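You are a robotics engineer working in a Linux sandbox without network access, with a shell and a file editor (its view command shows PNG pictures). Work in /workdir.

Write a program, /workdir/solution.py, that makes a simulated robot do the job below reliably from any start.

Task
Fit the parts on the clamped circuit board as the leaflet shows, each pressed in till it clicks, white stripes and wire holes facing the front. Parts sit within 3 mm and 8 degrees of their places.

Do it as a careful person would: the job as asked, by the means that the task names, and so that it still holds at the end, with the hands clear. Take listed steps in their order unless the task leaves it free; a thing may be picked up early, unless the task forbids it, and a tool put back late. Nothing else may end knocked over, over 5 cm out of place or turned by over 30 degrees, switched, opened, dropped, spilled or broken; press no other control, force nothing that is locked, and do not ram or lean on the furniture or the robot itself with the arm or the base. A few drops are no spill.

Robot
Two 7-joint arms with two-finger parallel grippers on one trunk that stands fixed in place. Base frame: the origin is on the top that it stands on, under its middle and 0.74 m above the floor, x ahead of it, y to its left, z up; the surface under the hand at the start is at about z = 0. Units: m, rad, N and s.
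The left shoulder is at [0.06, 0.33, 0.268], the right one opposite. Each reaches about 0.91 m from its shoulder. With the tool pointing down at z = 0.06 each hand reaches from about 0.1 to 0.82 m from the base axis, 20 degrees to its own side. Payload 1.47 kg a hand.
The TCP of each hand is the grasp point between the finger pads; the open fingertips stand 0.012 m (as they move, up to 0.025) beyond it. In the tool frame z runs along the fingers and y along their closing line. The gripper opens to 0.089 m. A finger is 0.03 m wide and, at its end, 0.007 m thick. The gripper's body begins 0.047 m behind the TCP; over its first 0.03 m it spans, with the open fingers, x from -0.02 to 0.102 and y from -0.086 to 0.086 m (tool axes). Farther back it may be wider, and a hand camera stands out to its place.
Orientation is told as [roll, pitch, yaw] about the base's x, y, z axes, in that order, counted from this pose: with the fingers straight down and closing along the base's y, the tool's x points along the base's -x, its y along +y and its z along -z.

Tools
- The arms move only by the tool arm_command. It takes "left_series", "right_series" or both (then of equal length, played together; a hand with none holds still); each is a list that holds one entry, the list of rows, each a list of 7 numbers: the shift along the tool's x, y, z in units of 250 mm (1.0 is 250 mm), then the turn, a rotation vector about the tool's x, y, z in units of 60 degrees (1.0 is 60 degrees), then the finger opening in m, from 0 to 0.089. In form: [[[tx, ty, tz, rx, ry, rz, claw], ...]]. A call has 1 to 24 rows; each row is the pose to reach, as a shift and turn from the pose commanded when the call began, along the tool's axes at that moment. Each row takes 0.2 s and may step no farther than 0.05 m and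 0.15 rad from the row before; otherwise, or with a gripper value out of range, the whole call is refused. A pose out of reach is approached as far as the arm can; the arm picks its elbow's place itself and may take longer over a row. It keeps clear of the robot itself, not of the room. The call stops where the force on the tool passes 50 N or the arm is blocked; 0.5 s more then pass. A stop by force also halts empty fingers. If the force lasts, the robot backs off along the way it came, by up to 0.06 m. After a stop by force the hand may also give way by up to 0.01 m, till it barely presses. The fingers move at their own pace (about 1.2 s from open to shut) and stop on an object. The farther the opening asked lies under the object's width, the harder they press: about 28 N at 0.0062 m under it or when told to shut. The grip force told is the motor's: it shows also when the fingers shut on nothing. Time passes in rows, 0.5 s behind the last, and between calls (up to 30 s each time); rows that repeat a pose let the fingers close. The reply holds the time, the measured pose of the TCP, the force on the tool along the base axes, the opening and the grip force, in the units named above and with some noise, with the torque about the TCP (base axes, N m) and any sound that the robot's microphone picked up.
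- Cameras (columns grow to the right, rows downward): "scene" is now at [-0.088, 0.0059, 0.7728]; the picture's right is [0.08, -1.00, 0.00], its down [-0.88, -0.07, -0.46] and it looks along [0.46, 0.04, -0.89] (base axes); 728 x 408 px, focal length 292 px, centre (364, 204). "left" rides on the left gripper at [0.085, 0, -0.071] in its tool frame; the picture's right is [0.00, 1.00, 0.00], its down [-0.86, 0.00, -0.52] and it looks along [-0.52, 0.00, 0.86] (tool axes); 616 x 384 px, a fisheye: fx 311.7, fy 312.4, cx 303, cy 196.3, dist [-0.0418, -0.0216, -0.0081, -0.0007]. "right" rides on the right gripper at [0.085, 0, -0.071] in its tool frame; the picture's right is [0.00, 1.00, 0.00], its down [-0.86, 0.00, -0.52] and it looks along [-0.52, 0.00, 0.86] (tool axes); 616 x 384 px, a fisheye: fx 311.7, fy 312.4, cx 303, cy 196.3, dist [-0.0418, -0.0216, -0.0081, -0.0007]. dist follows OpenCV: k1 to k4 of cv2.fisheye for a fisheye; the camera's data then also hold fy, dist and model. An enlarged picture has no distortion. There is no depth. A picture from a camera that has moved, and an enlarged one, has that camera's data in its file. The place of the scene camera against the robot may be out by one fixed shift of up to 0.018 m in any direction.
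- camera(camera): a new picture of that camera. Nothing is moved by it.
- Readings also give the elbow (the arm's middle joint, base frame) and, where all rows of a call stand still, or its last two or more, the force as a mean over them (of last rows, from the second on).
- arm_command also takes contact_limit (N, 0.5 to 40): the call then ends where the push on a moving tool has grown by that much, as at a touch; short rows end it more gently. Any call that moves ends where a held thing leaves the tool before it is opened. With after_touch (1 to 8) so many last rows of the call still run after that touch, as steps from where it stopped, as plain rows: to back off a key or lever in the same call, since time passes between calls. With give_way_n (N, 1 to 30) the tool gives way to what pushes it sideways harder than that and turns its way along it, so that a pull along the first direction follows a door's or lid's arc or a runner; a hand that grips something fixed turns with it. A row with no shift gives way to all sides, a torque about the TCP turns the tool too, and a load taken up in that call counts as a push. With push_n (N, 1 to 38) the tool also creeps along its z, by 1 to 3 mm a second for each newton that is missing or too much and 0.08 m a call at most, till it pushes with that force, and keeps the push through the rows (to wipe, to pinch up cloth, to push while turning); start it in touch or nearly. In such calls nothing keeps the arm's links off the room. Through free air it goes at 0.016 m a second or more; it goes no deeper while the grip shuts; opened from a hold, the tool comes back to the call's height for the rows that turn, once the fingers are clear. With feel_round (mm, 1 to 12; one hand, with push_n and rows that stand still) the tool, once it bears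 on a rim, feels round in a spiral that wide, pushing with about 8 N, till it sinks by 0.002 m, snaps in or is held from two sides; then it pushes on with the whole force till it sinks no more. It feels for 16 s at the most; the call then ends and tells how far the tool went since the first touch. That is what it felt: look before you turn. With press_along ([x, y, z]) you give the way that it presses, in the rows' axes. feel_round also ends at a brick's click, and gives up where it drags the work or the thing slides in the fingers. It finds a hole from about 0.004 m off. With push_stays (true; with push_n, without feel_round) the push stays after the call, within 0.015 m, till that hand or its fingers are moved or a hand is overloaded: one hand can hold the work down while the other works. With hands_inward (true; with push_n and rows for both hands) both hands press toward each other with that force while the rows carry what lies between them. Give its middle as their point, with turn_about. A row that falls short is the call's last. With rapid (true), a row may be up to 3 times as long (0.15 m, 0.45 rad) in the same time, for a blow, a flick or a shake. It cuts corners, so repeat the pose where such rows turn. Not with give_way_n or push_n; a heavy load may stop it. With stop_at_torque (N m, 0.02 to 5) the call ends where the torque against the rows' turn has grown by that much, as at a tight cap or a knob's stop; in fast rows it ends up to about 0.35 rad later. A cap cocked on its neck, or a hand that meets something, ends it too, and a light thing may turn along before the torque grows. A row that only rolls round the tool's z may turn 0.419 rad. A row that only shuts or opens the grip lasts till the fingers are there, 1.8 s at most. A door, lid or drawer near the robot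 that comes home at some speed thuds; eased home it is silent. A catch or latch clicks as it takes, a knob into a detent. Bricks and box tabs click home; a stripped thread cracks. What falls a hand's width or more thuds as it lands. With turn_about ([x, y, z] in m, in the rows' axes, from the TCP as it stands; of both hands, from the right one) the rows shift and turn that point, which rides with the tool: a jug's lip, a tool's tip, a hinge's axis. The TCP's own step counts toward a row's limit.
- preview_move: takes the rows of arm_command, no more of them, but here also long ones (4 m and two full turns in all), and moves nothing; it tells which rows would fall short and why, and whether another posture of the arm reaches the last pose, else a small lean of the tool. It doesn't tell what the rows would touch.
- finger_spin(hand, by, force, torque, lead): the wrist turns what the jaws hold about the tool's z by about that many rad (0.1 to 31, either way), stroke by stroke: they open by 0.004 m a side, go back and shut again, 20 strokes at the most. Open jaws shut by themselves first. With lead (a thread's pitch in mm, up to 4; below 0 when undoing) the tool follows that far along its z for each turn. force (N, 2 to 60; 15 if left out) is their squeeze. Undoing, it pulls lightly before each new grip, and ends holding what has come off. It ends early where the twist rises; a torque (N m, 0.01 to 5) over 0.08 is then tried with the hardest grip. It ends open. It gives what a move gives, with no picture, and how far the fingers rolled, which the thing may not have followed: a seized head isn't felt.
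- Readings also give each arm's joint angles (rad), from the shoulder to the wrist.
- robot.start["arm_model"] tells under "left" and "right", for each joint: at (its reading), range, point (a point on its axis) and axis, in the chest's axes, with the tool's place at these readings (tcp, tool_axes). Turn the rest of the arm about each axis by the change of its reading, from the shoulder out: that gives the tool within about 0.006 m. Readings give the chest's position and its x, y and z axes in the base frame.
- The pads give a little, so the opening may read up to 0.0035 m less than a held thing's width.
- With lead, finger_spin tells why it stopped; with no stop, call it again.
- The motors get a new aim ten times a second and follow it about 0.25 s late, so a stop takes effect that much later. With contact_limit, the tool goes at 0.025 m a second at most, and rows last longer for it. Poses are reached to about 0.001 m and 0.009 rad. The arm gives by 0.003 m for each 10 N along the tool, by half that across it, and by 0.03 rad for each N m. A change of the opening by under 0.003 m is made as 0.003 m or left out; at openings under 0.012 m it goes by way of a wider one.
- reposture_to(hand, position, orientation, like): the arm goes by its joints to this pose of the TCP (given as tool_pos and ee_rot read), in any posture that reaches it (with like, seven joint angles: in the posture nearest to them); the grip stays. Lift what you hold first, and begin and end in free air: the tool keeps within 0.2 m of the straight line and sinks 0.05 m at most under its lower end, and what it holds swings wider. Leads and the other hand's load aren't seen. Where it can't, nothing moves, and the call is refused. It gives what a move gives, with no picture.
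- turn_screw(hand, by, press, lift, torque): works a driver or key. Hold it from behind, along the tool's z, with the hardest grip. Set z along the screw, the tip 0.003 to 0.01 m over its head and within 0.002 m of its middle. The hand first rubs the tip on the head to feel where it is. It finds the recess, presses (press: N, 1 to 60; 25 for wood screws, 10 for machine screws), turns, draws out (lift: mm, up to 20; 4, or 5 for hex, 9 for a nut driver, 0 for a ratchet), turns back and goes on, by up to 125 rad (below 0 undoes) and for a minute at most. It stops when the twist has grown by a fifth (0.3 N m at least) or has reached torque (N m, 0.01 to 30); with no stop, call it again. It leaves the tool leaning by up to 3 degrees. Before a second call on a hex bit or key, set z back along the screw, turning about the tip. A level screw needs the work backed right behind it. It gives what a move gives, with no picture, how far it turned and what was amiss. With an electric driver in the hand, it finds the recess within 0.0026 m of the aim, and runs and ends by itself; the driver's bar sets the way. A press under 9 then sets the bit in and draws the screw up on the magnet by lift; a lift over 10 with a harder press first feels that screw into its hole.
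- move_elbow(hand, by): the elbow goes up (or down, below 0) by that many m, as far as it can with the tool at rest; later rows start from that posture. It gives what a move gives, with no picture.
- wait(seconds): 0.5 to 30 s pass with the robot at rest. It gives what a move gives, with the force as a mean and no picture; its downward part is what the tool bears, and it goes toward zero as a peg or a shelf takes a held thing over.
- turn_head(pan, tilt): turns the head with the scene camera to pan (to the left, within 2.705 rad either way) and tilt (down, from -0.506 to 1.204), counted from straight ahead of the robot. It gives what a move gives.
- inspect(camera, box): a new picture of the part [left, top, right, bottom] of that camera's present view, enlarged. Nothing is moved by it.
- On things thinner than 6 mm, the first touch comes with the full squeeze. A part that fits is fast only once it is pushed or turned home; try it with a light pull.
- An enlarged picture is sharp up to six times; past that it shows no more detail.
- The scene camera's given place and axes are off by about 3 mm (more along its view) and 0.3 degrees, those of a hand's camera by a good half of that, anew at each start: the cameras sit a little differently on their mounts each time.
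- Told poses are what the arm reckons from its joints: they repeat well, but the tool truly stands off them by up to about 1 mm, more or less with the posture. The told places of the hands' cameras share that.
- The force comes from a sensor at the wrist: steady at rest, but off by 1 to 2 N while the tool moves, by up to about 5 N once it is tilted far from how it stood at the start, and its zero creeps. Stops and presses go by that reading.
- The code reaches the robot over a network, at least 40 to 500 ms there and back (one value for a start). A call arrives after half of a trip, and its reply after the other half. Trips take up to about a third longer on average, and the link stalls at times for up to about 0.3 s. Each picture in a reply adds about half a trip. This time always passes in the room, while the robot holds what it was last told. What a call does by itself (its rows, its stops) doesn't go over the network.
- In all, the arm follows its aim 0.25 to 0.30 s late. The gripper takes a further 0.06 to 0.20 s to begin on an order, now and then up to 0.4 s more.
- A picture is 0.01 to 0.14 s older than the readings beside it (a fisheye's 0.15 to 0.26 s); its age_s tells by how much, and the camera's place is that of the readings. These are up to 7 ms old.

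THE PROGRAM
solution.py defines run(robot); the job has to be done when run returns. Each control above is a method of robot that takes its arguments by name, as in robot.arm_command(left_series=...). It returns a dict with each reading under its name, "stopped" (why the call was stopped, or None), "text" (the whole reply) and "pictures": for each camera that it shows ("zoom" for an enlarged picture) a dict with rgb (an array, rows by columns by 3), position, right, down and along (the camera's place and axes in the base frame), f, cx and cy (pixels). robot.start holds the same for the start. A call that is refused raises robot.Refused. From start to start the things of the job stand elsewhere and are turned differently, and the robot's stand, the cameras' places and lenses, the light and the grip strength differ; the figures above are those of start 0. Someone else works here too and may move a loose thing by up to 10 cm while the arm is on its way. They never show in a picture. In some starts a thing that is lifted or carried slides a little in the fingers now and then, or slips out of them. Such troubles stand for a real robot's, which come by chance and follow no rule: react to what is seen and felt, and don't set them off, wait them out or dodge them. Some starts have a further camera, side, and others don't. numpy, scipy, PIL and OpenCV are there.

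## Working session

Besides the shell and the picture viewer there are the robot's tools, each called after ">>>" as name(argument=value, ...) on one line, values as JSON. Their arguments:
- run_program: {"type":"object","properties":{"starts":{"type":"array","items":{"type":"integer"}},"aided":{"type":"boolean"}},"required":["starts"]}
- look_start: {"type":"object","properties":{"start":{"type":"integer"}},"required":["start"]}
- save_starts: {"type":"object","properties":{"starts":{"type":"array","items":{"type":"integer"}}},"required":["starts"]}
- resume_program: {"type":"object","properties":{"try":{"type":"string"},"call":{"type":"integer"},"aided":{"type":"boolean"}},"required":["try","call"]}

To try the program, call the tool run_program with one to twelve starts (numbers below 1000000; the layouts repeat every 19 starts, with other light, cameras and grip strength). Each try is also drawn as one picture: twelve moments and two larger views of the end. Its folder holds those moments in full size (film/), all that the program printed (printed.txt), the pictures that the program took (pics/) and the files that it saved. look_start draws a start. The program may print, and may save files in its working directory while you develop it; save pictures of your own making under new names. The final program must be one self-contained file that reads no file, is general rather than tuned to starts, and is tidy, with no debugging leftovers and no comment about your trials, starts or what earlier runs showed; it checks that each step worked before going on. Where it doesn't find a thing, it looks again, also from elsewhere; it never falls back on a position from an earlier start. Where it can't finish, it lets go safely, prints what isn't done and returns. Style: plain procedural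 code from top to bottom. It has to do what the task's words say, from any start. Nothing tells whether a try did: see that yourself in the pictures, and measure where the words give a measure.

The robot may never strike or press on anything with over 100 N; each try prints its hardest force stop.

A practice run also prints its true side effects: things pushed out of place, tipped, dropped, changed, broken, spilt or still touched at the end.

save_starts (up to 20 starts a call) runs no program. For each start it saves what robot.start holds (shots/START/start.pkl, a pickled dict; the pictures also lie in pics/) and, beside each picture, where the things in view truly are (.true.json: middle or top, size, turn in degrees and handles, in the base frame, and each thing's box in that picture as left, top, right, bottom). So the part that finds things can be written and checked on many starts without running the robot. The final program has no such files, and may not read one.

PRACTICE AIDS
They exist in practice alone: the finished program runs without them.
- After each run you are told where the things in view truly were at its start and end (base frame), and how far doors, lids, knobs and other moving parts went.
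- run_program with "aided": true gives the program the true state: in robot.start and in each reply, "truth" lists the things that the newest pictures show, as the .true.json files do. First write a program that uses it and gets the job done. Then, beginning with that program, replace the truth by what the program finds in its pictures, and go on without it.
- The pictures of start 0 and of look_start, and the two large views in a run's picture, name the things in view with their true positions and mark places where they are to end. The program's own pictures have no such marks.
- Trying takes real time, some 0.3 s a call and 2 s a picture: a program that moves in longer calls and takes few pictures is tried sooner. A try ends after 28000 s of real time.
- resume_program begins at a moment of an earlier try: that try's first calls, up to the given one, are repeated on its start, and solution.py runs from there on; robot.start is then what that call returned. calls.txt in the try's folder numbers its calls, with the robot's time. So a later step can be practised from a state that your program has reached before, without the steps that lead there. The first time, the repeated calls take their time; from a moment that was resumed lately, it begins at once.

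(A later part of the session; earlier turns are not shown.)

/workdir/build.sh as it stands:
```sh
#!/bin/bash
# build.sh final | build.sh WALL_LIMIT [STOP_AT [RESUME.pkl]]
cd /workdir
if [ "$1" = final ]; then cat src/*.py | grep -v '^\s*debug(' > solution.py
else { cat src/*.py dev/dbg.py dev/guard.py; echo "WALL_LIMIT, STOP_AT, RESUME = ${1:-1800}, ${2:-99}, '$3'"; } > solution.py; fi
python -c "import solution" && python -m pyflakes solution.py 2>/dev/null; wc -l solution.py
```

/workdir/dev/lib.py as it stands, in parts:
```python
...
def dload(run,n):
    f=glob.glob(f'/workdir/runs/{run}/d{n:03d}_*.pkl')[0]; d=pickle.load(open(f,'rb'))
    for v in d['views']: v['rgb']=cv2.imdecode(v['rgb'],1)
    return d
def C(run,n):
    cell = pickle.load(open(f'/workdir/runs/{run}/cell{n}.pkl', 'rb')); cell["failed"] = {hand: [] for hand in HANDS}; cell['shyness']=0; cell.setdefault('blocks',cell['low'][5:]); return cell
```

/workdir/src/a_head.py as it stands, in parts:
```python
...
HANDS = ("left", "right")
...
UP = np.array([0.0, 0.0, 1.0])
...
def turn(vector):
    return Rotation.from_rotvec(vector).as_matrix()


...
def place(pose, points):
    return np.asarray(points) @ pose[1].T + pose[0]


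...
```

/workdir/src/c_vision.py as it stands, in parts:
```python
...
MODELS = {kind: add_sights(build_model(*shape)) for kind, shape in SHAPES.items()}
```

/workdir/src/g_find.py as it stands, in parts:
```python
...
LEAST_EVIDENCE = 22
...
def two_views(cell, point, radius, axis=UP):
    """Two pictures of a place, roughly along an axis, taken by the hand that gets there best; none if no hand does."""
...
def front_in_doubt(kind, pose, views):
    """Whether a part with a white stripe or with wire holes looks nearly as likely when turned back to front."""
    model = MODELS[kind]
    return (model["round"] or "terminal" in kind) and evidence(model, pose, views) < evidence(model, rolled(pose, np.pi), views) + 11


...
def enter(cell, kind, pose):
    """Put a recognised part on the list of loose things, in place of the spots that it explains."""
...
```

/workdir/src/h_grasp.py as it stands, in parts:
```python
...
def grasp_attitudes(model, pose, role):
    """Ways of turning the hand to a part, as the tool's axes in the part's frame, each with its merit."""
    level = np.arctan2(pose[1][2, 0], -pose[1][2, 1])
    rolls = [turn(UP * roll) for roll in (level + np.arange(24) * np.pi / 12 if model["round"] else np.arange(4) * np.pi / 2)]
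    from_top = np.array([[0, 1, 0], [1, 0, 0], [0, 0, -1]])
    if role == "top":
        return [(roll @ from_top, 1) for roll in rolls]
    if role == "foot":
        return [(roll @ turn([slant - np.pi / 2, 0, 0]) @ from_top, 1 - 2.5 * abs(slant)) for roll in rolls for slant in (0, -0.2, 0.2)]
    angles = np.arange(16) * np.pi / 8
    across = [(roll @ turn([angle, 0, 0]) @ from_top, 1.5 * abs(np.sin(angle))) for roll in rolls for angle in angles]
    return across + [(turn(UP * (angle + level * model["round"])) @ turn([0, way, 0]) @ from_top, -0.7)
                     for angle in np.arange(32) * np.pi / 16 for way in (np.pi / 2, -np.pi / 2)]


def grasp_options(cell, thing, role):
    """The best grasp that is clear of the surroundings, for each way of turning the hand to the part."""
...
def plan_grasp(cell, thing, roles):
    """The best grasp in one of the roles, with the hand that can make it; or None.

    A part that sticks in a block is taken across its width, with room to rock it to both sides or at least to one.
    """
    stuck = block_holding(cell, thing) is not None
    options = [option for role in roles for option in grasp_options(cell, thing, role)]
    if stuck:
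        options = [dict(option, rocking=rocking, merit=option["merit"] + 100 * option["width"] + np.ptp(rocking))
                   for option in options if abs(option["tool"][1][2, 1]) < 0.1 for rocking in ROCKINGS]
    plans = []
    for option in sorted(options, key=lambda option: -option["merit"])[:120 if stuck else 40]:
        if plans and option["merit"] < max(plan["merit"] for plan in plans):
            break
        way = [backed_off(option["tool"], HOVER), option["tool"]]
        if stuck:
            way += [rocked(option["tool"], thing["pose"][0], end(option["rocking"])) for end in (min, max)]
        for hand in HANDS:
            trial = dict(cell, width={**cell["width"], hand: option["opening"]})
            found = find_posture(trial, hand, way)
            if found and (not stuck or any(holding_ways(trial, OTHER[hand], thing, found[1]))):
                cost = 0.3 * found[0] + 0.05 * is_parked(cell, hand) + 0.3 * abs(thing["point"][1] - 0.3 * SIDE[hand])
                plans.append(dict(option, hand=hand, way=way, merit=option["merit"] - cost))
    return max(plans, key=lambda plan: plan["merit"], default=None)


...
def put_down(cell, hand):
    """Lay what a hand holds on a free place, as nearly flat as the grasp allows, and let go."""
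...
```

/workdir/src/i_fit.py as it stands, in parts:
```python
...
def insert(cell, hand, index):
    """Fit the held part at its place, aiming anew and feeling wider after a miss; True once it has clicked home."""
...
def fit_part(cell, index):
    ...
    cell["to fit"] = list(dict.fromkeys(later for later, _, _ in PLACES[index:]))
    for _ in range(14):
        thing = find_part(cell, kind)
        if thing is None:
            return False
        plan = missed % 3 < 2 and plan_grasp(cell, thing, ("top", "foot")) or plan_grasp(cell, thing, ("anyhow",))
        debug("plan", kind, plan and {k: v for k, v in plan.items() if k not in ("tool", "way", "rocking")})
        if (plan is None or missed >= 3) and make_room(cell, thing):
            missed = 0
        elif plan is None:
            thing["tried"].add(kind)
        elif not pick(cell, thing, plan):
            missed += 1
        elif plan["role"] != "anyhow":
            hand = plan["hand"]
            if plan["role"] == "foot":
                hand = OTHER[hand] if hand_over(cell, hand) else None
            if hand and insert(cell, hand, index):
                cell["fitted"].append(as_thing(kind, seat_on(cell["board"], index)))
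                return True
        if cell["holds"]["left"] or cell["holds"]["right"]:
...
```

```bash
cd /workdir; cp -r src keep/src053; cat > /tmp/e.py <<'E'
import sys; sys.path.insert(0,'dev'); from ed import *
sub(G,'''    angles = np.arange(16) * np.pi / 8
    across = [(roll @ turn([angle, 0, 0]) @ from_top, 1.5 * abs(np.sin(angle))) for roll in rolls for angle in angles]
    return across + [(turn(UP * (angle + level * model["round"])) @ turn([0, way, 0]) @ from_top, -0.7)
                     for angle in np.arange(32) * np.pi / 16 for way in (np.pi / 2, -np.pi / 2)]
''','''    angles = np.arange(32) * np.pi / 16
    across = [(roll @ turn([angle, 0, 0]) @ from_top, 1.5 * abs(np.sin(angle)))
              for roll in rolls for angle in (angles[::2] if model["round"] else angles)]
    return across + [(turn(UP * (angle + level * model["round"])) @ turn([0, way, 0]) @ from_top, -0.7)
                     for angle in angles for way in (np.pi / 2, -np.pi / 2)]
''')
sub(G,'[:120 if stuck else 40]','[:120]')
E
python /tmp/e.py; cat > dev/t11.py <<'E'
from lib import *
cell=C('053_start16',6); cell['to fit']=list(MODELS)
for n in (70,83):
    d=dload('053_start16',n); c=dict(cell,loose=[o for o in cell['loose'] if np.linalg.norm(o['point']-d['pose'][0])>0.04]); th=enter(c,d['kind'],d['pose'])
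    print(d['kind'],th['point'],d['pose'][1][:,2])
    for sh in (0,-0.008,-0.016):
        c['shyness']=sh; t=time.time()
        for roles in (('top','foot'),('anyhow',)):
            p=plan_grasp(c,th,roles); print(sh,roles,len([o for r in roles for o in grasp_options(c,th,r)]),p and (p['role'],p['hand'],round(p['merit'],2),p['tool'][1][:,2].round(2),round(p['width'],4)),round(time.time()-t,1))
E
cd dev; export OMP_NUM_THREADS=1 OPENBLAS_NUM_THREADS=1; python t11.py; cat ../src/e_move.py | sed -n 1,140p
```

```text
ring choke [0.081 0.209 0.008] [-0.78  -0.61  -0.144]
0 ('top', 'foot') 0 None 0.0
0 ('anyhow',) 30 None 2.4
-0.008 ('top', 'foot') 0 None 0.0
-0.008 ('anyhow',) 30 ('anyhow', 'left', np.float64(0.2), array([ 0.71,  0.56, -0.43]), np.float64(0.0246)) 2.1
-0.016 ('top', 'foot') 0 None 0.0
-0.016 ('anyhow',) 34 ('anyhow', 'left', np.float64(1.13), array([ 0.52,  0.42, -0.74]), np.float64(0.0246)) 1.8
ring choke [0.081 0.209 0.007] [-0.785 -0.603 -0.141]
0 ('top', 'foot') 0 None 0.0
0 ('anyhow',) 26 ('anyhow', 'left', np.float64(0.2), array([ 0.72,  0.55, -0.43]), np.float64(0.0246)) 2.0
-0.008 ('top', 'foot') 0 None 0.0
-0.008 ('anyhow',) 26 ('anyhow', 'left', np.float64(1.17), array([ 0.53,  0.41, -0.74]), np.float64(0.0246)) 1.7
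-0.016 ('top', 'foot') 0 None 0.0
-0.016 ('anyhow',) 28 ('anyhow', 'left', np.float64(1.17), array([ 0.53,  0.41, -0.74]), np.float64(0.0246)) 1.8


# ---------------------------------------------------------------- moving and looking

def note(cell, reply):
    cell["reading"] = reply
    cell["width"] = {hand: reply[hand + "_width"] for hand in HANDS}
    cell["clicked"] |= any(word in str(reply.get("heard")) for word in ("snap", "click"))
    return reply


def rest(cell):
    return note(cell, cell["robot"].wait(seconds=0.5))


def wrench(cell, hand):
    """The force and the moment on a tool, as two rows."""
    return np.array([cell["reading"][hand + "_contact_force"], cell["reading"][hand + "_moment"]])


def obstacles(cell, but=None):
    """Boxes for all that is known to stand on the table."""
    return cell["tall"] + cell["low"] + [thing["box"] for thing in cell["loose"] + cell["fitted"] if thing is not but]


def command(cell, hand, rows, **options):
    """Play rows of a shift (m) and a turn (rad) along the tool's axes, the fingers staying as last asked."""
    rows = [(np.divide(row, [0.25] * 3 + [np.pi / 3] * 3)).tolist() + [cell["asked"][hand]] for row in rows]
    return note(cell, cell["robot"].arm_command(**{hand + "_series": [rows]}, **options))


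def row_between(tool, pose):
    """The shift and the turn, along a tool's axes, that take it to a pose."""
    return np.concatenate([(pose[0] - tool[0]) @ tool[1], turn_between(tool[1], pose[1]) @ tool[1]])


def slide(cell, hand, pose, step=0.04, **options):
    """Take the tool along a straight line to a pose."""
    row = row_between(tool_pose(cell, hand), pose)
    count = int(np.clip(np.ceil(max(np.linalg.norm(row[:3]) / step, np.linalg.norm(row[3:]) / 0.14)), 1, 24))
    return command(cell, hand, np.outer(np.arange(1, count + 1) / count, row), **options)


def nudge(cell, hand, shift):
    """Shift the tool's aim along the base axes."""
    return command(cell, hand, [[*shift @ tool_pose(cell, hand)[1], 0, 0, 0]] * 2)


def backed_off(tool, distance):
    return shifted(tool, -distance * tool[1][:, 2])


def withdraw(cell, hand, distance):
    """Back the tool off along its own axis."""
    slide(cell, hand, backed_off(tool_pose(cell, hand), distance), step=0.015)


def lift(cell, hand, distance):
    slide(cell, hand, shifted(tool_pose(cell, hand), distance * UP), step=0.012)


def avoid(cell, hand, joints):
    """Shun a posture that the robot would not take, and keep a little farther from its body than before."""
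    cell["failed"][hand].append(joints)
    cell["shyness"] = min(cell["shyness"] + 0.005, 0.015)


def close_in(cell, hand, pose, distance):
    """Feel the way along the tool's axis over the last distance to a pose; False if the hand can't get there."""
    start = joints_of(cell, hand)
    slide(cell, hand, backed_off(pose, distance))
    stopped = slide(cell, hand, pose, step=0.005, contact_limit=5)["stopped"]
    short = np.linalg.norm(tool_pose(cell, hand)[0] - pose[0])
    debug("close in", stopped, ((tool_pose(cell, hand)[0] - pose[0]) @ pose[1] / MM).round(1))
    if short > 0.003:
        if not stopped:
            avoid(cell, hand, start)
        slide(cell, hand, backed_off(pose, distance), step=0.015)
    elif stopped:
        withdraw(cell, hand, 1.5 * MM)
    elif short > MM:
        slide(cell, hand, pose)
    return short <= 0.003


def set_fingers(cell, hand, opening):
    """Drive the fingers to an opening and return the width at which they come to rest."""
    if cell["asked"][hand] != opening:
        cell["asked"][hand] = float(opening)
        command(cell, hand, np.zeros((1, 6)))
    return cell["width"][hand]


def is_free_way(cell, hand, stops, boxes):
    """Whether the joints can go straight from posture to posture; only near its ends may the way be as tight as they are."""
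    legs = [np.linspace(first, last, 6 + int(14 * np.abs(last - first).max())) for first, last in zip(stops, stops[1:])]
    lines = [forward(cell["arm"][hand], leg)[0] for leg in legs]
    for line in lines:
        way = unit(line[-1] - line[0])
        astray = np.linalg.norm(line - line[0] - np.outer((line - line[0]) @ way, way), axis=1).max()
        if astray > 0.17 or line[:, 2].min() < min(line[0, 2], line[-1, 2]) - 0.04:
            return False
    gaps = clearance(cell, hand, np.vstack(legs), boxes)
    gone = np.concatenate([[0], np.cumsum(np.linalg.norm(np.diff(np.vstack(lines), axis=0), axis=1))])
    return (gaps > np.minimum(0.015, np.minimum(gaps[0] + 0.1 * gone, gaps[-1] + 0.1 * (gone[-1] - gone)) - 0.003)).all()


def detours(arm, hand, now, goal):
    """Rows of postures to go by: first ones that raise the tool and draw it in, then ones spread round the way."""
    ends = forward(arm, np.vstack([now, goal]))[0]
    ways = itertools.product(((0.05, 0), (0.1, 0), (0.05, 0.07), (0.16, 0.05), (0.1, 0.14), (0.1, -0.06)),
                             ((0.5,), (0.25, 0.75), (0, 1), (0, 0.5, 1)))
    for (rise, inward), shares in sorted(ways, key=lambda way: np.abs(way[0]).sum() + 0.04 * len(way[1])):
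        joints = now + np.outer(shares, goal - now)
        position, rotation, _, _ = forward(arm, joints)
        position[:, 2] = np.maximum(position[:, 2], np.interp(shares, (0, 1), ends[:, 2])) + rise
        position += inward * unit([0.25, 0.3 * SIDE[hand], 0] - position * [1, 1, 0])
        joints, reached = inverse(arm, (position, rotation), joints, easing=0)
        if reached.all():
            yield joints
    random = np.random.default_rng(0)
    for shares in [(0.5,), (0.2, 0.7), (0, 0.5, 1)] * 100:
        joints = now + np.outer(shares, goal - now) + random.normal(0, 0.25, 7)
        if joints[:, 3].max() < 2.75:
            yield joints


def plan_path(cell, hand, goal):
    """Postures that lead from the present one to the goal through free air, or None."""
    arm, now, boxes = cell["arm"][hand], joints_of(cell, hand), obstacles(cell) + grown(cell["tall"], 0.015)
    if is_free_way(cell, hand, [now, goal], boxes):
        return [goal]
    for between in detours(arm, hand, now, goal):
        if (joint_room(arm, between).min() > 0.02 and clearance(cell, hand, between, boxes).min() > 0.005
                and is_free_way(cell, hand, [now, *between, goal], boxes)):
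            return [*between, goal]
    return None


def swing(cell, hand, joints, pose=None, splits=2):
```

```bash
cd /workdir; cat > /tmp/e.py <<'E'
import sys; sys.path.insert(0,'dev'); from ed import *
sub(I,'''        elif plan is None:
            thing["tried"].add(kind)
''','''        elif plan is None and cell["shyness"] > -0.012:
            cell["shyness"] -= 0.008
        elif plan is None:
            thing["tried"].add(kind)
''')
sub(I,'''            missed = 0
        for hand in HANDS:
            put_down(cell, hand)
    return False
''','''            missed, cell["shyness"] = 0, max(cell["shyness"], 0)
        for hand in HANDS:
            put_down(cell, hand)
    return False
''')
E
python /tmp/e.py; cat src/g_find.py; python dev/story.py '053_start14' all | tail -40
```

```text
# ---------------------------------------------------------------- picking out one part

# Seen from above: size (mm), shares of orange, yellow and blue, and brightness against the mat.
LOOKS = {"mains terminal": (22, 0.95, 0, 0, 0), "output terminal": (20, 0, 0, 0, 0.17),
         "dimming module": (25, 0, 0, 0, 0.45), "film capacitor": (27, 0, 0.8, 0, 0.1),
         "output capacitor": (22, 0, 0, 0.7, -0.2), "ring choke": (26, 0.4, 0.07, 0, -0.45),
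         "transistor cooler": (36, 0, 0, 0, 0.1), "transformer": (38, 0, 0.5, 0, -0.2),
         "bulk capacitor": (30, 0, 0, 0, -0.45)}
UPRIGHT_LOOKS = {"bulk capacitor": (21, 0, 0, 0, 0.4), "output capacitor": (16, 0, 0, 0.3, 0.3)}
LEAST_EVIDENCE = 22
SURE_EVIDENCE = 42


def unlikeness(spot, kind):
    looks = LOOKS[kind], UPRIGHT_LOOKS.get(kind, LOOKS[kind])
    return (np.linalg.norm(np.subtract(spot["looks"], looks) / (7, 0.2, 0.2, 0.2, 0.25), axis=1) + (0, 1.5)).min()


def as_thing(kind, pose):
    model = MODELS[kind]
    return {"kind": kind, "pose": pose, "point": place(pose, model["middle"]), "tried": set(),
            "box": box(pose, model["low"] / MM, model["high"] / MM)}


def forget(cell, thing):
    cell["loose"] = [other for other in cell["loose"] if other is not thing]


def in_sight(cell, eye, point):
    """Whether neither the furniture nor the robot's trunk hides the surroundings of a point."""
    around = point + 0.02 * np.vstack([np.eye(3)[:2], -np.eye(3)[:2]])
    trunk = trunk_balls(cell)
    trunk = trunk[trunk[:, 2] > 0.04]
    return not (meets_boxes(eye, around, grown(cell["tall"], -0.012)) | meets_balls(eye, around, trunk - (0, 0, 0, 0.01))).any()


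def two_views(cell, point, radius, axis=UP):
    """Two pictures of a place, roughly along an axis, taken by the hand that gets there best; none if no hand does."""
    plans, roomy = [], dict(cell, tall=grown(cell["tall"], 0.012))
    for lean, distance in ((0.35, 0.19), (0.1, 0.22), (0.7, 0.2), (-0.2, 0.25), (1.0, 0.22)):
        for hand, heading in itertools.product(HANDS, np.arange(6) * np.pi / 3):
            pose = aim_pose(point, heading, lean, distance)
            poses = [shifted(pose, side * 0.045 * pose[1][:, 1]) for side in (1, -1)]
            eyes = [place(pose, CAMERA_AT) for pose in poses]
            if all(in_sight(cell, eye, point) and abs(unit(eye - point) @ axis) > 0.4 for eye in eyes):
                found = find_posture(dict(roomy, width={**cell["width"], hand: OPEN}), hand, poses)
                if found:
                    plans.append((found[0] - 1.5 * SIDE[hand] * point[1] - 0.2 * is_parked(cell, OTHER[hand]), hand, poses))
        for _, hand, poses in sorted(plans, key=lambda plan: plan[0])[:3]:
            set_fingers(cell, hand, OPEN)
            if go_to(cell, hand, poses):
                first = look(cell, hand, point, radius)
                slide(cell, hand, poses[1])
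                return [first, look(cell, hand, point, radius)]
    return []


def plausible_kinds(cell, wanted, views, point):
    """The kinds yet to be fitted that what shows near a point could be mistaken for, if it may be the wanted one."""
    seen = [colours(crop(view, point, 1.0, 28)) for view in views]
    areas = np.array([sum(layers[name].sum() for layers in seen) / len(seen) for name in ("orange", "yellow", "blue")])
    if min((1 - layers["mat"]).sum() for layers in seen) < 80:
        return []
    marks = {kind: np.array(LOOKS[kind][1:4]) > 0.3 for kind in cell["to fit"]}
    kinds = [kind for kind, mark in marks.items() if (areas[mark] > 25).all()
             and (not marks[wanted].any() or (mark == marks[wanted]).all())]
    return kinds if wanted in kinds else []


def unrivalled(fits):
    """Those of the fits (evidence, pose, kind) whose place is not taken by a better one."""
    things = [as_thing(kind, pose) for _, pose, kind in fits]
    return [fit for fit, thing in zip(fits, things)
            if box_distance(thing["point"], [other["box"] for rival, other in zip(fits, things) if rival[0] > fit[0]]) > 0.006]


def front_in_doubt(kind, pose, views):
    """Whether a part with a white stripe or with wire holes looks nearly as likely when turned back to front."""
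    model = MODELS[kind]
    return (model["round"] or "terminal" in kind) and evidence(model, pose, views) < evidence(model, rolled(pose, np.pi), views) + 11


def examine(cell, wanted, points, enough):
    """The wanted part if it shows near some points, else the one that shows best, as (evidence, pose, kind).

    The search stops at a part that shows well enough. If its front is in doubt, it gets a further look from that side.
    """
    middle = np.mean(points, 0)
    views = two_views(cell, middle, 0.035 + np.abs(points - middle).max())
    sunk_blocks = [(middle - PIN_LENGTH * MM * UP, axes, half) for middle, axes, half in cell["blocks"]]
    solids = [TABLE] + fixture_boxes(cell["board"]) + sunk_blocks + fitted_boxes(cell)
    fits = []
    for point in points if views else []:
        fits += locate(plausible_kinds(cell, wanted, views, point), views, point, solids)
        if fits and fits[-1][0] > enough:
            break
    score, pose, kind = max(unrivalled(fits), key=lambda fit: (fit[2] == wanted and fit[0] > LEAST_EVIDENCE, fit[0]),
                            default=(-np.inf, None, None))
    debug("examine", wanted, middle, (score, pose, kind), views)
    if kind == wanted and score > LEAST_EVIDENCE and front_in_doubt(kind, pose, views):
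        views += two_views(cell, place(pose, MODELS[kind]["middle"]), 0.035, pose[1][:, 1])
        score, pose = best_fit(MODELS[kind], look_alikes(MODELS[kind], pose), views, (1.2, 0.6, 0.4), None, solids)
        debug("examine", wanted, middle, (score, pose, kind), views)
    return score, pose, kind


def enter(cell, kind, pose):
    """Put a recognised part on the list of loose things, in place of the spots that it explains."""
    thing = as_thing(kind, pose)
    footprint = [(thing["box"][0], thing["box"][1], thing["box"][2] + 0.006)]
    cell["loose"] = [other for other in cell["loose"]
                     if box_distance(other["point"] + np.outer([0, 0.012, 0.024], UP), footprint).min() > 0] + [thing]
    return thing


def search_spots(cell, kind, limit):
    """Look closely at the loose things that are not too unlike a kind, till one proves to be of it."""
    def rank(spot):
        if kind in spot["tried"] or spot["kind"] not in (None, kind):
            return np.inf
        if spot["kind"]:
            return 0.3
        doubt = unlikeness(spot, kind) + max(0, 3 - 6 * spot["strength"])
        doubt += 3 * (box_distance(spot["point"], cell["tall"]) < 0.02 or spot["point"][0] < 0.04)
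        return doubt * (0.3 if spot.get("fresh") else 1) * (0.3 if floor_under(cell, spot["point"]) > 0.02 else 1)

    around = 0.018 * np.array([(0, 0, 0), (1, 0, 0), (-1, 0, 0), (0, 1, 0), (0, -1, 0)])
    for _ in range(7):
        if cell["stale"]:
            survey_again(cell)
        spot = min(cell["loose"], key=rank, default=None)
        if spot is None or rank(spot) > limit:
            break
        expected = spot["kind"] or (not spot.get("fresh") and rank(spot) < 2)
        spot["tried"].add(kind)
        score, pose, found = examine(cell, kind, spot["point"] + around, SURE_EVIDENCE)
        if score > LEAST_EVIDENCE:
            thing = enter(cell, found, pose)
            if found == kind:
                return thing
        elif expected:
            cell["stale"] = True
    return None


def search_fixture(cell, kind, sections):
    """Look over sections of the fixture, against which a colourless part doesn't stand out from afar."""
    for xs, height in sections:
        points = np.array(list(itertools.product(xs, np.arange(-56, 57, 28), [height]))) * MM
        score, pose, found = examine(cell, kind, place(shifted(cell["board"], -UP * BOARD_TOP), points), 1.5 * SURE_EVIDENCE)
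        if score > SURE_EVIDENCE:
            thing = enter(cell, found, pose)
            if found == kind:
                return thing
    return None


def find_part(cell, kind):
    """A loose part of a kind with its pose; where none shows, the table and the fixture are searched again."""
    ends = [((-137,), 18), ((137,), 18)]
    board = [((x - 28, x, x + 28), 36) for x in (-84, 0, 84)]
    for limit, sections in ((3.5, ends), (5.0, board), (8.0, ends)):
        thing = search_spots(cell, kind, limit) or search_fixture(cell, kind, sections)
        if thing:
            return thing
        cell["stale"] = True
        if sections is board:
            cell["loose"] = []
    return None
## 14
   0:main@32 E65 anyR put E72 fooL i68 LOST MAP E69 fooR i78 i126 d1.0 h0 CLICK
   1:outp@169 E46 anyR put E49 fooR i50 i69 i75 d-0.1 h0 CLICK
   2:dimm@248 E59 fooR i49 LOST MAP E73 anyR put E55 fooR i37 i26 d-0.1 h0 CLICK
   3:film@386 E76 fooR i70 LOST MAP E63 anyR put E67 fooR i67 i71 i61 d-0.2 h0 CLICK
   4:outp@525 E57 fooR i27 i21 d1.4 h0 h2 CLICK
   5:outp@590 E45 E53 anyL put E74 fooL refused i27 LOST MAP E17 e e MAP e*10 MAP E17 e*8
```

```bash
cd /workdir; grep -n "examine" runs/053_start14/log.txt | grep -E " 17 " | cut -c1-260; ls runs/053_start14 | head -5
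```

```text
370:690 examine d051 output capacitor [ 0.37  -0.304  0.012] -> output capacitor 17 [ 0.373 -0.309  0.013] tilt 179
411:813 examine d065 output capacitor [ 0.37  -0.305  0.012] -> output capacitor 17 [ 0.373 -0.309  0.013] tilt 179
calls.txt
cell0.pkl
cell1.pkl
cell2.pkl
cell3.pkl
```

```bash
cd /workdir; cat dev/strip.py; python dev/strip.py 053_start14 370 51 65; sed -n '/^def locate/,$p' src/c_vision.py; grep -n "^def " src/c_vision.py
```

```text
import sys,cv2,glob,numpy as np
run,h=sys.argv[1],int(sys.argv[2]); ims=[]
for n in sys.argv[3:]:
    f=glob.glob(f'/workdir/runs/{run}/d{int(n):03d}_*.jpg')[0]; im=cv2.imread(f); im=cv2.resize(im,(im.shape[1]*h//im.shape[0],h),interpolation=cv2.INTER_AREA)
    cv2.putText(im,n,(4,h-6),0,.6,(255,255,255),2); ims.append(im)
rows,cur=[],[]
for im in ims:
    if sum(i.shape[1] for i in cur)+im.shape[1]>1500 and cur: rows.append(cur); cur=[]
    cur.append(im)
rows.append(cur); rows=[np.hstack(r) for r in rows]; W=max(r.shape[1] for r in rows)
cv2.imwrite('/workdir/pics/m.png',np.vstack([np.pad(r,((0,0),(0,W-r.shape[1]),(0,0))) for r in rows]))
def locate(kinds, views, point, solids):
    """The likeliest of some kinds of part near a point, as a list that holds (evidence, pose, kind) or nothing.

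    A fit that is nearly as good when slid lengthwise rests on the edges of some longer thing, and doesn't count.
    """
    if not kinds:
        return []
    for view in views:
        view.pop("paints", None)
    tables = [evidence_table(view, point) for view in views]
    fits = {kind: best_fit(MODELS[kind], rough_poses(MODELS[kind], point, tables, solids, 10), views, (2, 1.2, 0.6), None, solids)
            for kind in kinds}
    debug("fits", {k: round(max(v[0], -99)) for k, v in fits.items()})
    kind = max(fits, key=lambda name: fits[name][0])
    if fits[kind][0] > 0:
        score, pose = best_fit(MODELS[kind], look_alikes(MODELS[kind], fits[kind][1]), views, (1.2, 0.6, 0.4), None, solids)
        lengthwise = 0.003 * unit(pose[1][:, 2] * (1, 1, 0))
        if all(evidence(MODELS[kind], shifted(pose, side * lengthwise), views) < 0.7 * score for side in (1, -1)):
            return [(score, pose, kind)]
    return []


MODELS = {kind: add_sights(build_model(*shape)) for kind, shape in SHAPES.items()}
5:def project(view, points):
10:def in_picture(view, pixels, margin=3):
14:def on_plane(view, pixels, height):
21:def sample(image, pixels):
26:def shades(view, blur):
34:def find_edges(view, pose, edges, reach):
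62:def refine(model, pose, views, reaches, hold=None):
88:def tones(rgb):
94:def mat_tone(rgb, known=None):
107:def ramp(values, zero, one):
111:def colours(view):
125:def paint_evidence(view):
149:def spread_axes(count, rolls):
160:def add_sights(model):
175:def crop(view, point, pitch, half):
186:def evidence_table(view, point):
205:def shift_scores(model, attitudes, point, view, table):
219:def rough_poses(model, point, tables, solids, count):
245:def evidence(model, pose, views):
262:def look_alikes(model, pose):
272:def best_fit(model, poses, views, reaches, hold=None, solids=()):
283:def locate(kinds, views, point, solids):
```

View /workdir/pics/m.png

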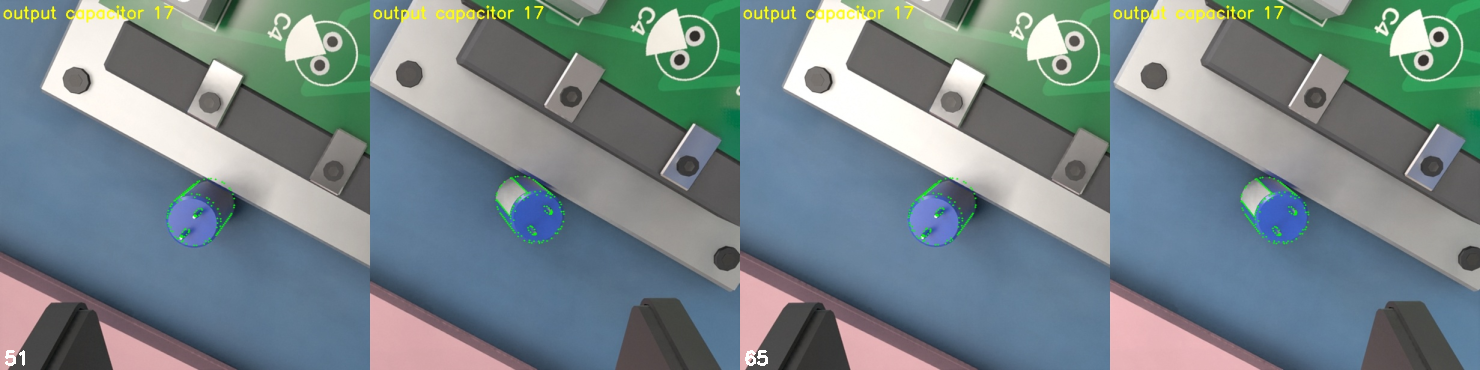

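```bash
cd /workdir; sed -n '105,148p;245,282p' src/c_vision.py; grep -h "examine" runs/04[6]*/log.txt runs/053*/log.txt runs/03[89]*/log.txt | grep -E -- "-> [a-z ]+ (1[0-9]|2[0-9]) " | awk '{$1="";$2="";$3=""; print}' | cut -c1-150 | head -40
```

```text
def ramp(values, zero, one):
    return np.clip((values - zero) / (one - zero), 0, 1)


def colours(view):
    """How much (0 to 1) each pixel looks like each colour, judged against the mat's tone."""
    blue, green, light = np.moveaxis(tones(view["rgb"]) - view["mat"].astype(np.float32), -1, 0)
    warm, lemon = ramp(blue, -0.75, -0.95), ramp(green + 0.21 + 0.22 * blue, -0.04, 0.04)
    plain = (1 - warm) * ramp(blue, -0.12, -0.3) * ramp(green, -0.16, -0.1) * ramp(green, 0.14, 0.06)
    return {"orange": warm * (1 - lemon), "yellow": warm * lemon, "plain": plain, "light": light,
            "blue": ramp(blue, 0.05, 0.25) * ramp(green, -0.03, -0.09),
            "green": (1 - warm) * ramp(green, 0.08, 0.2),
            "red": warm * ramp(green, -0.3, -0.6), "brown": warm * ramp(green, -0.15, -0.05),
            "pink": ramp(green, -0.1, -0.15) * ramp(blue, -0.4, -0.5) * ramp(blue, -1.0, -0.88),
            "rosy": ramp(green, -0.07, -0.13) * ramp(blue, -0.1, -0.25) * ramp(blue, -1.5, -1.2),
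            "mat": ramp(np.abs(blue), 0.25, 0.12) * ramp(np.abs(green), 0.1, 0.05)}


def paint_evidence(view):
    """For each of the PAINTS, the evidence per mm2 that each pixel gives for it."""
    seen = colours(view)
    plain, light = seen["plain"], seen["light"]
    dark = ramp(light, -0.4, -0.8)
    ink = ramp(cv2.dilate(light, np.ones((7, 7), np.uint8)) - light, 0.1, 0.4)
    match = {"orange": seen["orange"], "yellow": seen["yellow"], "blue": seen["blue"],
             "coil": np.maximum(seen["orange"] + 0.5 * seen["green"], 0.7 * dark),
             "core": np.maximum(seen["green"] + 0.5 * seen["orange"], 0.7 * dark),
             "black": np.maximum(0.9 * plain * ramp(light, 0.35, -0.1), 0.75 * dark),
             "grey": 0.9 * plain * ramp(light, 0.9, 0.5) * (1 - 0.3 * dark),
             "white": 0.95 * plain * (0.5 + 0.5 * ramp(light, -0.5, 0.5)),
             "metal": np.maximum(0.85 * plain * ramp(light, -0.5, 0.1), 0.3)}
    layers = {paint: 0.11 * (value - 0.65) for paint, value in match.items()}
    layers.update(pin=0.5 * (plain * ramp(light, -0.6, 0) - 0.4), hole=0.15 * (2 * plain * ramp(light, 0, -0.5) - 1),
                  ink=ink - 0.25, blank=-0.8 * ink, any=0 * ink)
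    return np.array([layers[paint] for paint in PAINTS])


# ---------------------------------------------------------------- searching for a part's pose

PITCH, SPAN, WINDOW, SLANTS = 1.25, 22, 11, 8


def evidence(model, pose, views):
    """How well a pose explains the edges and the colours, as a mean over the views."""
    total = 0.0
    for view in views:
        eye = place(invert(pose), view["at"])
        edges = visible_edges(model, eye)
        points, _, _, strength = find_edges(view, pose, edges, 0.45 * MM)
        weight = edges[2] * in_picture(view, project(view, points))
        points, paints, areas = visible_faces(model, eye)
        if "paints" not in view:
            view["paints"] = crop(view, place(pose, model["middle"]), 0.4, 150)
            view["paints"]["layers"] = paint_evidence(view["paints"]) * view["paints"]["inside"]
        x, y = np.clip(np.round(project(view["paints"], place(pose, points))).astype(int), 0, 300).T
        total += (strength - 0.25) @ weight + view["paints"]["layers"][paints, y, x] @ areas
    return total / len(views)


def look_alikes(model, pose):
    """The poses in which a part has nearly the same outline."""
    middle = UP * model["top"] / 2
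    if model["round"]:
        turns = [turn([flip, 0, 0]) @ turn(UP * roll) for flip in (0, np.pi) for roll in np.arange(10) * np.pi / 5]
    else:
        turns = [turn([0, tip, 0]) @ turn(UP * roll) for tip in np.arange(4) * np.pi / 2 for roll in (0, np.pi)]
    return [compose(pose, (middle - rotation @ middle, rotation)) for rotation in turns]


def best_fit(model, poses, views, reaches, hold=None, solids=()):
    """Refine each pose; returns (evidence, pose) of the best. Sinking into a solid box or standing on its head counts against it."""
    fits = []
    for pose in poses:
        pose = refine(model, pose, views, reaches, hold)
        depths = -box_distance(place(pose, np.vstack([model["middle"], model["corners"]])), solids) / MM
        doubt = 6 * max(0, depths.max() - 3.5) + 200 * (depths[0] > 0) + 6 * (pose[1][2, 2] < -0.9)
        fits.append((evidence(model, pose, views) - doubt, pose))
    return max(fits, key=lambda fit: fit[0], default=(-np.inf, None))


   output capacitor [ 0.37 -0.304 0.012] -> output capacitor 17 [ 0.373 -0.309 0.013] tilt 179
   output capacitor [ 0.37 -0.305 0.012] -> output capacitor 17 [ 0.373 -0.309 0.013] tilt 179
   output capacitor [ 0.27 -0.115 0.012] -> output capacitor 28 [ 0.269 -0.113 0.015] tilt 180
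   output capacitor [ 0.27 -0.115 0.012] -> output capacitor 28 [ 0.269 -0.113 0.015] tilt 180
   transistor cooler [0.451 0.004 0.012] -> transistor cooler 14 [0.439 0.01 0.024] tilt 61
   bulk capacitor [ 0.42 -0.102 0.036] -> bulk capacitor 13 [ 0.402 -0.101 0.054] tilt 90
   bulk capacitor [ 0.324 -0.007 0.036] -> bulk capacitor 18 [0.314 0.019 0.071] tilt 118
   bulk capacitor [0.379 0.086 0.017] -> bulk capacitor 21 [0.37 0.079 0.037] tilt 86
   bulk capacitor [0.379 0.086 0.017] -> bulk capacitor 21 [0.37 0.079 0.037] tilt 86
   ring choke [0.623 0.642 0.012] -> ring choke 25 [0.626 0.633 0.024] tilt 15
   ring choke [0.626 0.633 0.024] -> ring choke 17 [0.628 0.634 0.034] tilt 25
   ring choke [0.379 0.235 0.036] -> ring choke 17 [0.346 0.241 0.045] tilt 10
   ring choke [0.624 0.642 0.012] -> ring choke 21 [0.627 0.632 0.03 ] tilt 14
   ring choke [0.625 0.677 0.012] -> ring choke 16 [0.628 0.65 0.03 ] tilt 33
   ring choke [0.227 0.163 0.036] -> ring choke 19 [0.226 0.19 0.045] tilt 24
   transistor cooler [0.333 0.137 0.036] -> transistor cooler 10 [0.326 0.166 0.047] tilt 57
   transistor cooler [0.265 0.109 0.037] -> transistor cooler 11 [0.265 0.125 0.039] tilt 87
   transistor cooler [0.264 0.098 0.044] -> transistor cooler 10 [0.265 0.139 0.039] tilt 86
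   bulk capacitor [0.341 0.032 0.036] -> bulk capacitor 19 [ 0.351 -0.001 0.053] tilt 83
   dimming module [0.38 0.288 0.018] -> transistor cooler 11 [0.419 0.289 0.022] tilt 89
   bulk capacitor [ 0.281 -0.058 0.012] -> bulk capacitor 26 [ 0.281 -0.031 0.035] tilt 89
   bulk capacitor [ 0.281 -0.031 0.035] -> bulk capacitor 13 [ 0.286 -0.028 0.041] tilt 97
   transistor cooler [0.337 0.068 0.036] -> transistor cooler 18 [0.342 0.088 0.045] tilt 92
```

```bash
cd /workdir; cat > /tmp/e.py <<'E'
import sys; sys.path.insert(0,'dev'); from ed import *
sub(F,'''    if kind == wanted and score > LEAST_EVIDENCE and front_in_doubt(kind, pose, views):
        views += two_views(cell, place(pose, MODELS[kind]["middle"]), 0.035, pose[1][:, 1])
''','''    faint_on_its_head = 0.5 * LEAST_EVIDENCE < score <= LEAST_EVIDENCE and pose[1][2, 2] < -0.9
    if kind == wanted and (faint_on_its_head or score > LEAST_EVIDENCE and front_in_doubt(kind, pose, views)):
        aslant = two_views(cell, place(pose, MODELS[kind]["middle"]), 0.035, pose[1][:, 1])
        views = aslant if aslant and faint_on_its_head else views + aslant
''')
sub(F,'''If its front is in doubt, it gets a further look from that side.''','''If it or its front is in doubt, it gets a further look aslant.''')
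E
python /tmp/e.py; grep -n "^ *6[0-9][0-9] " runs/053_start14/calls.txt | sed -n '70,95p' | cut -c1-100; ls runs/053_start14/*.pkl | grep cell; cat dev/guard.py; cat dev/exp7.py
```

```text
669:669 1058.0 s reposture_to
670:670 1059.1 s wait
671:671 1059.2 s inspect
672:672 1061.3 s arm_command
673:673 1063.6 s reposture_to
674:674 1065.7 s reposture_to
675:675 1067.0 s reposture_to
676:676 1068.1 s wait
677:677 1068.2 s inspect
678:678 1071.0 s reposture_to
679:679 1072.1 s wait
680:680 1072.2 s inspect
681:681 1076.2 s reposture_to
682:682 1077.3 s wait
683:683 1077.5 s inspect
684:684 1081.5 s reposture_to
685:685 1082.6 s wait
686:686 1082.7 s inspect
687:687 1084.0 s arm_command
688:688 1085.1 s wait
689:689 1085.2 s inspect
690:690 1093.5 s reposture_to
691:691 1094.6 s wait
692:692 1094.7 s inspect
693:693 1096.8 s arm_command
694:694 1097.9 s wait
runs/053_start14/cell0.pkl
runs/053_start14/cell1.pkl
runs/053_start14/cell2.pkl
runs/053_start14/cell3.pkl
runs/053_start14/cell4.pkl
runs/053_start14/cell5.pkl


class _Abort(BaseException):
    pass
class _Proxy:
    def __init__(self, robot, limit):
        self.r, self.start, self.Refused, self.n, self.t0, self.limit = robot, robot.start, robot.Refused, 0, time.time(), limit
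    def __getattr__(self, name):
        def call(**k):
            if time.time() - self.t0 > self.limit: raise _Abort('wall time')
            self.n += 1; _CALL[0] = self.n
            try: r = getattr(self.r, name)(**k)
            except self.Refused as e:
                with open('trace.txt', 'a') as f: print(self.n, name, 'REFUSED', e, file=f)
                raise
            hands = [h for h in HANDS if k.get('hand') == h or h + '_series' in k] or HANDS
            s = f"{self.n} w{time.time() - self.t0:.0f} t{r.get('time_s')} {name} "
            for a, b in k.items():
                if a.endswith('_series'): s += f"{a[0]}{len(b[0])}x{(np.array(b[0][-1]) * ([250] * 3 + [60] * 3 + [1000])).round(1).tolist()} "
                elif a not in ('position', 'orientation', 'like', 'box', 'hand'): s += f'{a}={b} '
            for h in hands:
                if h + '_tool_pos' in r:
                    s += f"| {h[0]} p{(np.array(r[h + '_tool_pos']) * 1000).round(1).tolist()} F{r[h + '_contact_force']} w{r[h + '_width'] * 1000:.1f} g{r[h + '_grasp_force']} "
            if r.get('stopped'): s += 'STOP ' + r['stopped'][:110]
            if r.get('heard'): s += f" HEARD {r['heard']}"
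            with open('trace.txt', 'a') as f: print(s, file=f)
            return r
        return call
_CALL = [0]
_run = run
def run(robot):
    try:
        if RESUME and robot.start['time_s'] > 1:
            import pickle
            cell = pickle.load(open(RESUME, 'rb')); cell['robot'] = _Proxy(robot, WALL_LIMIT); cell.setdefault('blocks', cell['low'][5:]); note(cell, robot.start); print(fit_parts(cell))
        else: _run(_Proxy(robot, WALL_LIMIT))
    except _Abort as e: print('ABORTED', e)

_insert = insert
_done = set()
def insert(cell, hand, index):
    if index not in _done:
        _done.add(index)
        rng = np.random.default_rng(int(cell['reading']['time_s'] * 10))
        off = rng.uniform([-0.13, -0.14, 0], [0.05, 0.14, 0]) * rng.choice([0.15, 1, 1])
        hover = over_seat(cell, hand, seat_on(cell['board'], index), 0.065)
        if go_to(cell, hand, [shifted(hover, off)]):
            set_fingers(cell, hand, cell['width'][hand] + 0.008); set_fingers(cell, hand, 0); still_holds(cell, hand)
            return False
    return _insert(cell, hand, index)
```

```bash
cd /workdir; ./build.sh 4000 99 /workdir/runs/053_start14/cell5.pkl
```

```text
2200 solution.py
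```

>>> resume_program(try="053_start14", call=689, aided=true)

```text
start 14: the program ran to its end; ended at 1923 s after 554 calls; force stops 4, the hardest at 54 N; side effects: insertion bench carton was pushed out of place; picture: runs/054_start14/film.png
truly, at the start (base frame, m): mains terminal middle [0.459, 0.027, 0.007], turned 168.0 degrees; film capacitor middle [0.469, -0.323, 0.006], turned -26.0 degrees; ring choke middle [0.389, 0.019, 0.013], turned -159.0 degrees; dimming module middle [0.413, -0.348, 0.012], turned -179.0 degrees; bulk capacitor middle [0.312, 0.284, 0.011], turned -118.0 degrees; bulk capacitor middle [0.095, 0.163, 0.011], turned -52.0 degrees; power transformer middle [0.212, -0.207, 0.017], turned 26.0 degrees; transistor cooler middle [0.248, -0.099, 0.008], turned 95.0 degrees; output capacitor middle [0.242, -0.327, 0.008], turned -95.0 degrees; output capacitor middle [0.408, -0.568, 0.008], turned -23.0 degrees; output terminal middle [0.199, -0.464, 0.007], turned 132.0 degrees; right kitting block middle [0.37, -0.432, 0.006], turned -90.0 degrees; leaflet middle [0.617, -0.144, 0.133], turned -93.0 degrees; left kitting block middle [0.37, 0.13, 0.006], turned -90.0 degrees; board carton middle [0.71, -0.65, 0.06], turned -86.0 degrees
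truly, at the end (base frame, m): mains terminal middle [0.346, -0.058, 0.03], turned -89.0 degrees; film capacitor middle [0.408, -0.058, 0.031], turned -90.0 degrees; ring choke middle [0.408, -0.104, 0.035], turned -89.0 degrees; dimming module middle [0.35, -0.104, 0.03], turned -90.0 degrees; bulk capacitor middle [0.352, -0.147, 0.039], turned -90.0 degrees; bulk capacitor middle [0.41, -0.147, 0.039], turned -90.0 degrees; power transformer middle [0.406, -0.197, 0.036], turned -90.0 degrees; transistor cooler middle [0.346, -0.197, 0.036], turned -89.0 degrees; output capacitor middle [0.384, -0.246, 0.034], turned -90.0 degrees; output capacitor middle [0.42, -0.245, 0.034], turned -90.0 degrees; output terminal middle [0.346, -0.246, 0.03], turned -89.0 degrees; right kitting block middle [0.37, -0.433, 0.006], turned -90.0 degrees
[]
```

```bash
cd /workdir; python dev/story.py '054*' all; grep -n "STOP" runs/054_start14/trace.txt | grep -v "contact_limit" | cut -c1-330 | head; 
```

```text
## 14
   5:outp@0 e MAP E62 NOPLAN e e E58 anyL put E60 fooL i22 i27 d0.8 h0 h2 i26 i36 i41 d-2.0 h0 CLICK
   6:ring@160 e*3 noway noway noway noway noway noway e MAP E59 fooR i80 i31 d3.7 h0 h2 CLICK
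   7:tran@273 E69 fooL i81 put E98 fooR i78 i38 d-0.5 h0 CLICK
   8:tran@370 E131 topL i180 d0.5 h0 CLICK
   9:bulk@417 E104 fooR i66 i69 i70 d-0.6 h0 CLICK
   10:bulk@477 E109 fooR i67 i76 i78 d-0.1 h0 CLICK
182:182 w216 t1357.9 reposture_to | r p[659.1, -570.2, 134.9] F[1.2, 1.0, 3.2] w88.7 g0.4 STOP stopped (right hand): the force on the tool passed its limit at 50 N (the readings are from after the stop); t
184:184 w219 t1362.0 reposture_to | r p[663.5, -556.9, 127.3] F[-1.8, 2.4, 5.9] w89.6 g1.8 STOP stopped (right hand): the force on the tool passed its limit at 50 N (the readings are from after the stop); t
186:186 w221 t1364.2 reposture_to | r p[667.0, -558.2, 127.6] F[0.2, 0.5, 4.9] w89.6 g1.8 STOP stopped (right hand): the force on the tool passed its limit at 50 N (the readings are from after the stop); t
191:191 w227 t1372.5 arm_command r3x[0.1, -89.6, 0.6, -0.3, 0.1, 0.1, 89.0] | r p[693.5, -534.5, 100.2] F[-3.8, 1.9, 3.7] w88.7 g0.1 STOP stopped in row 3 (right hand): the force on the tool passed its limit at 54 N (the readings are from after the
265:265 w320 t1485.3 arm_command l3x[0.0, 0.0, 0.0, 0.0, 0.0, 0.0, 0.0] push_n=8 press_along=[-0.024583093959141517, 6.850683526932565e-05, 0.9996977877320906] feel_round=2 | l p[408.3, -100.3, 56.7] F[1.8, 0.6, 2.6] w13.3 g27.6 STOP stopped in row 3 (left hand): it sank and bears again, or is held from two sides; the commanded 
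```

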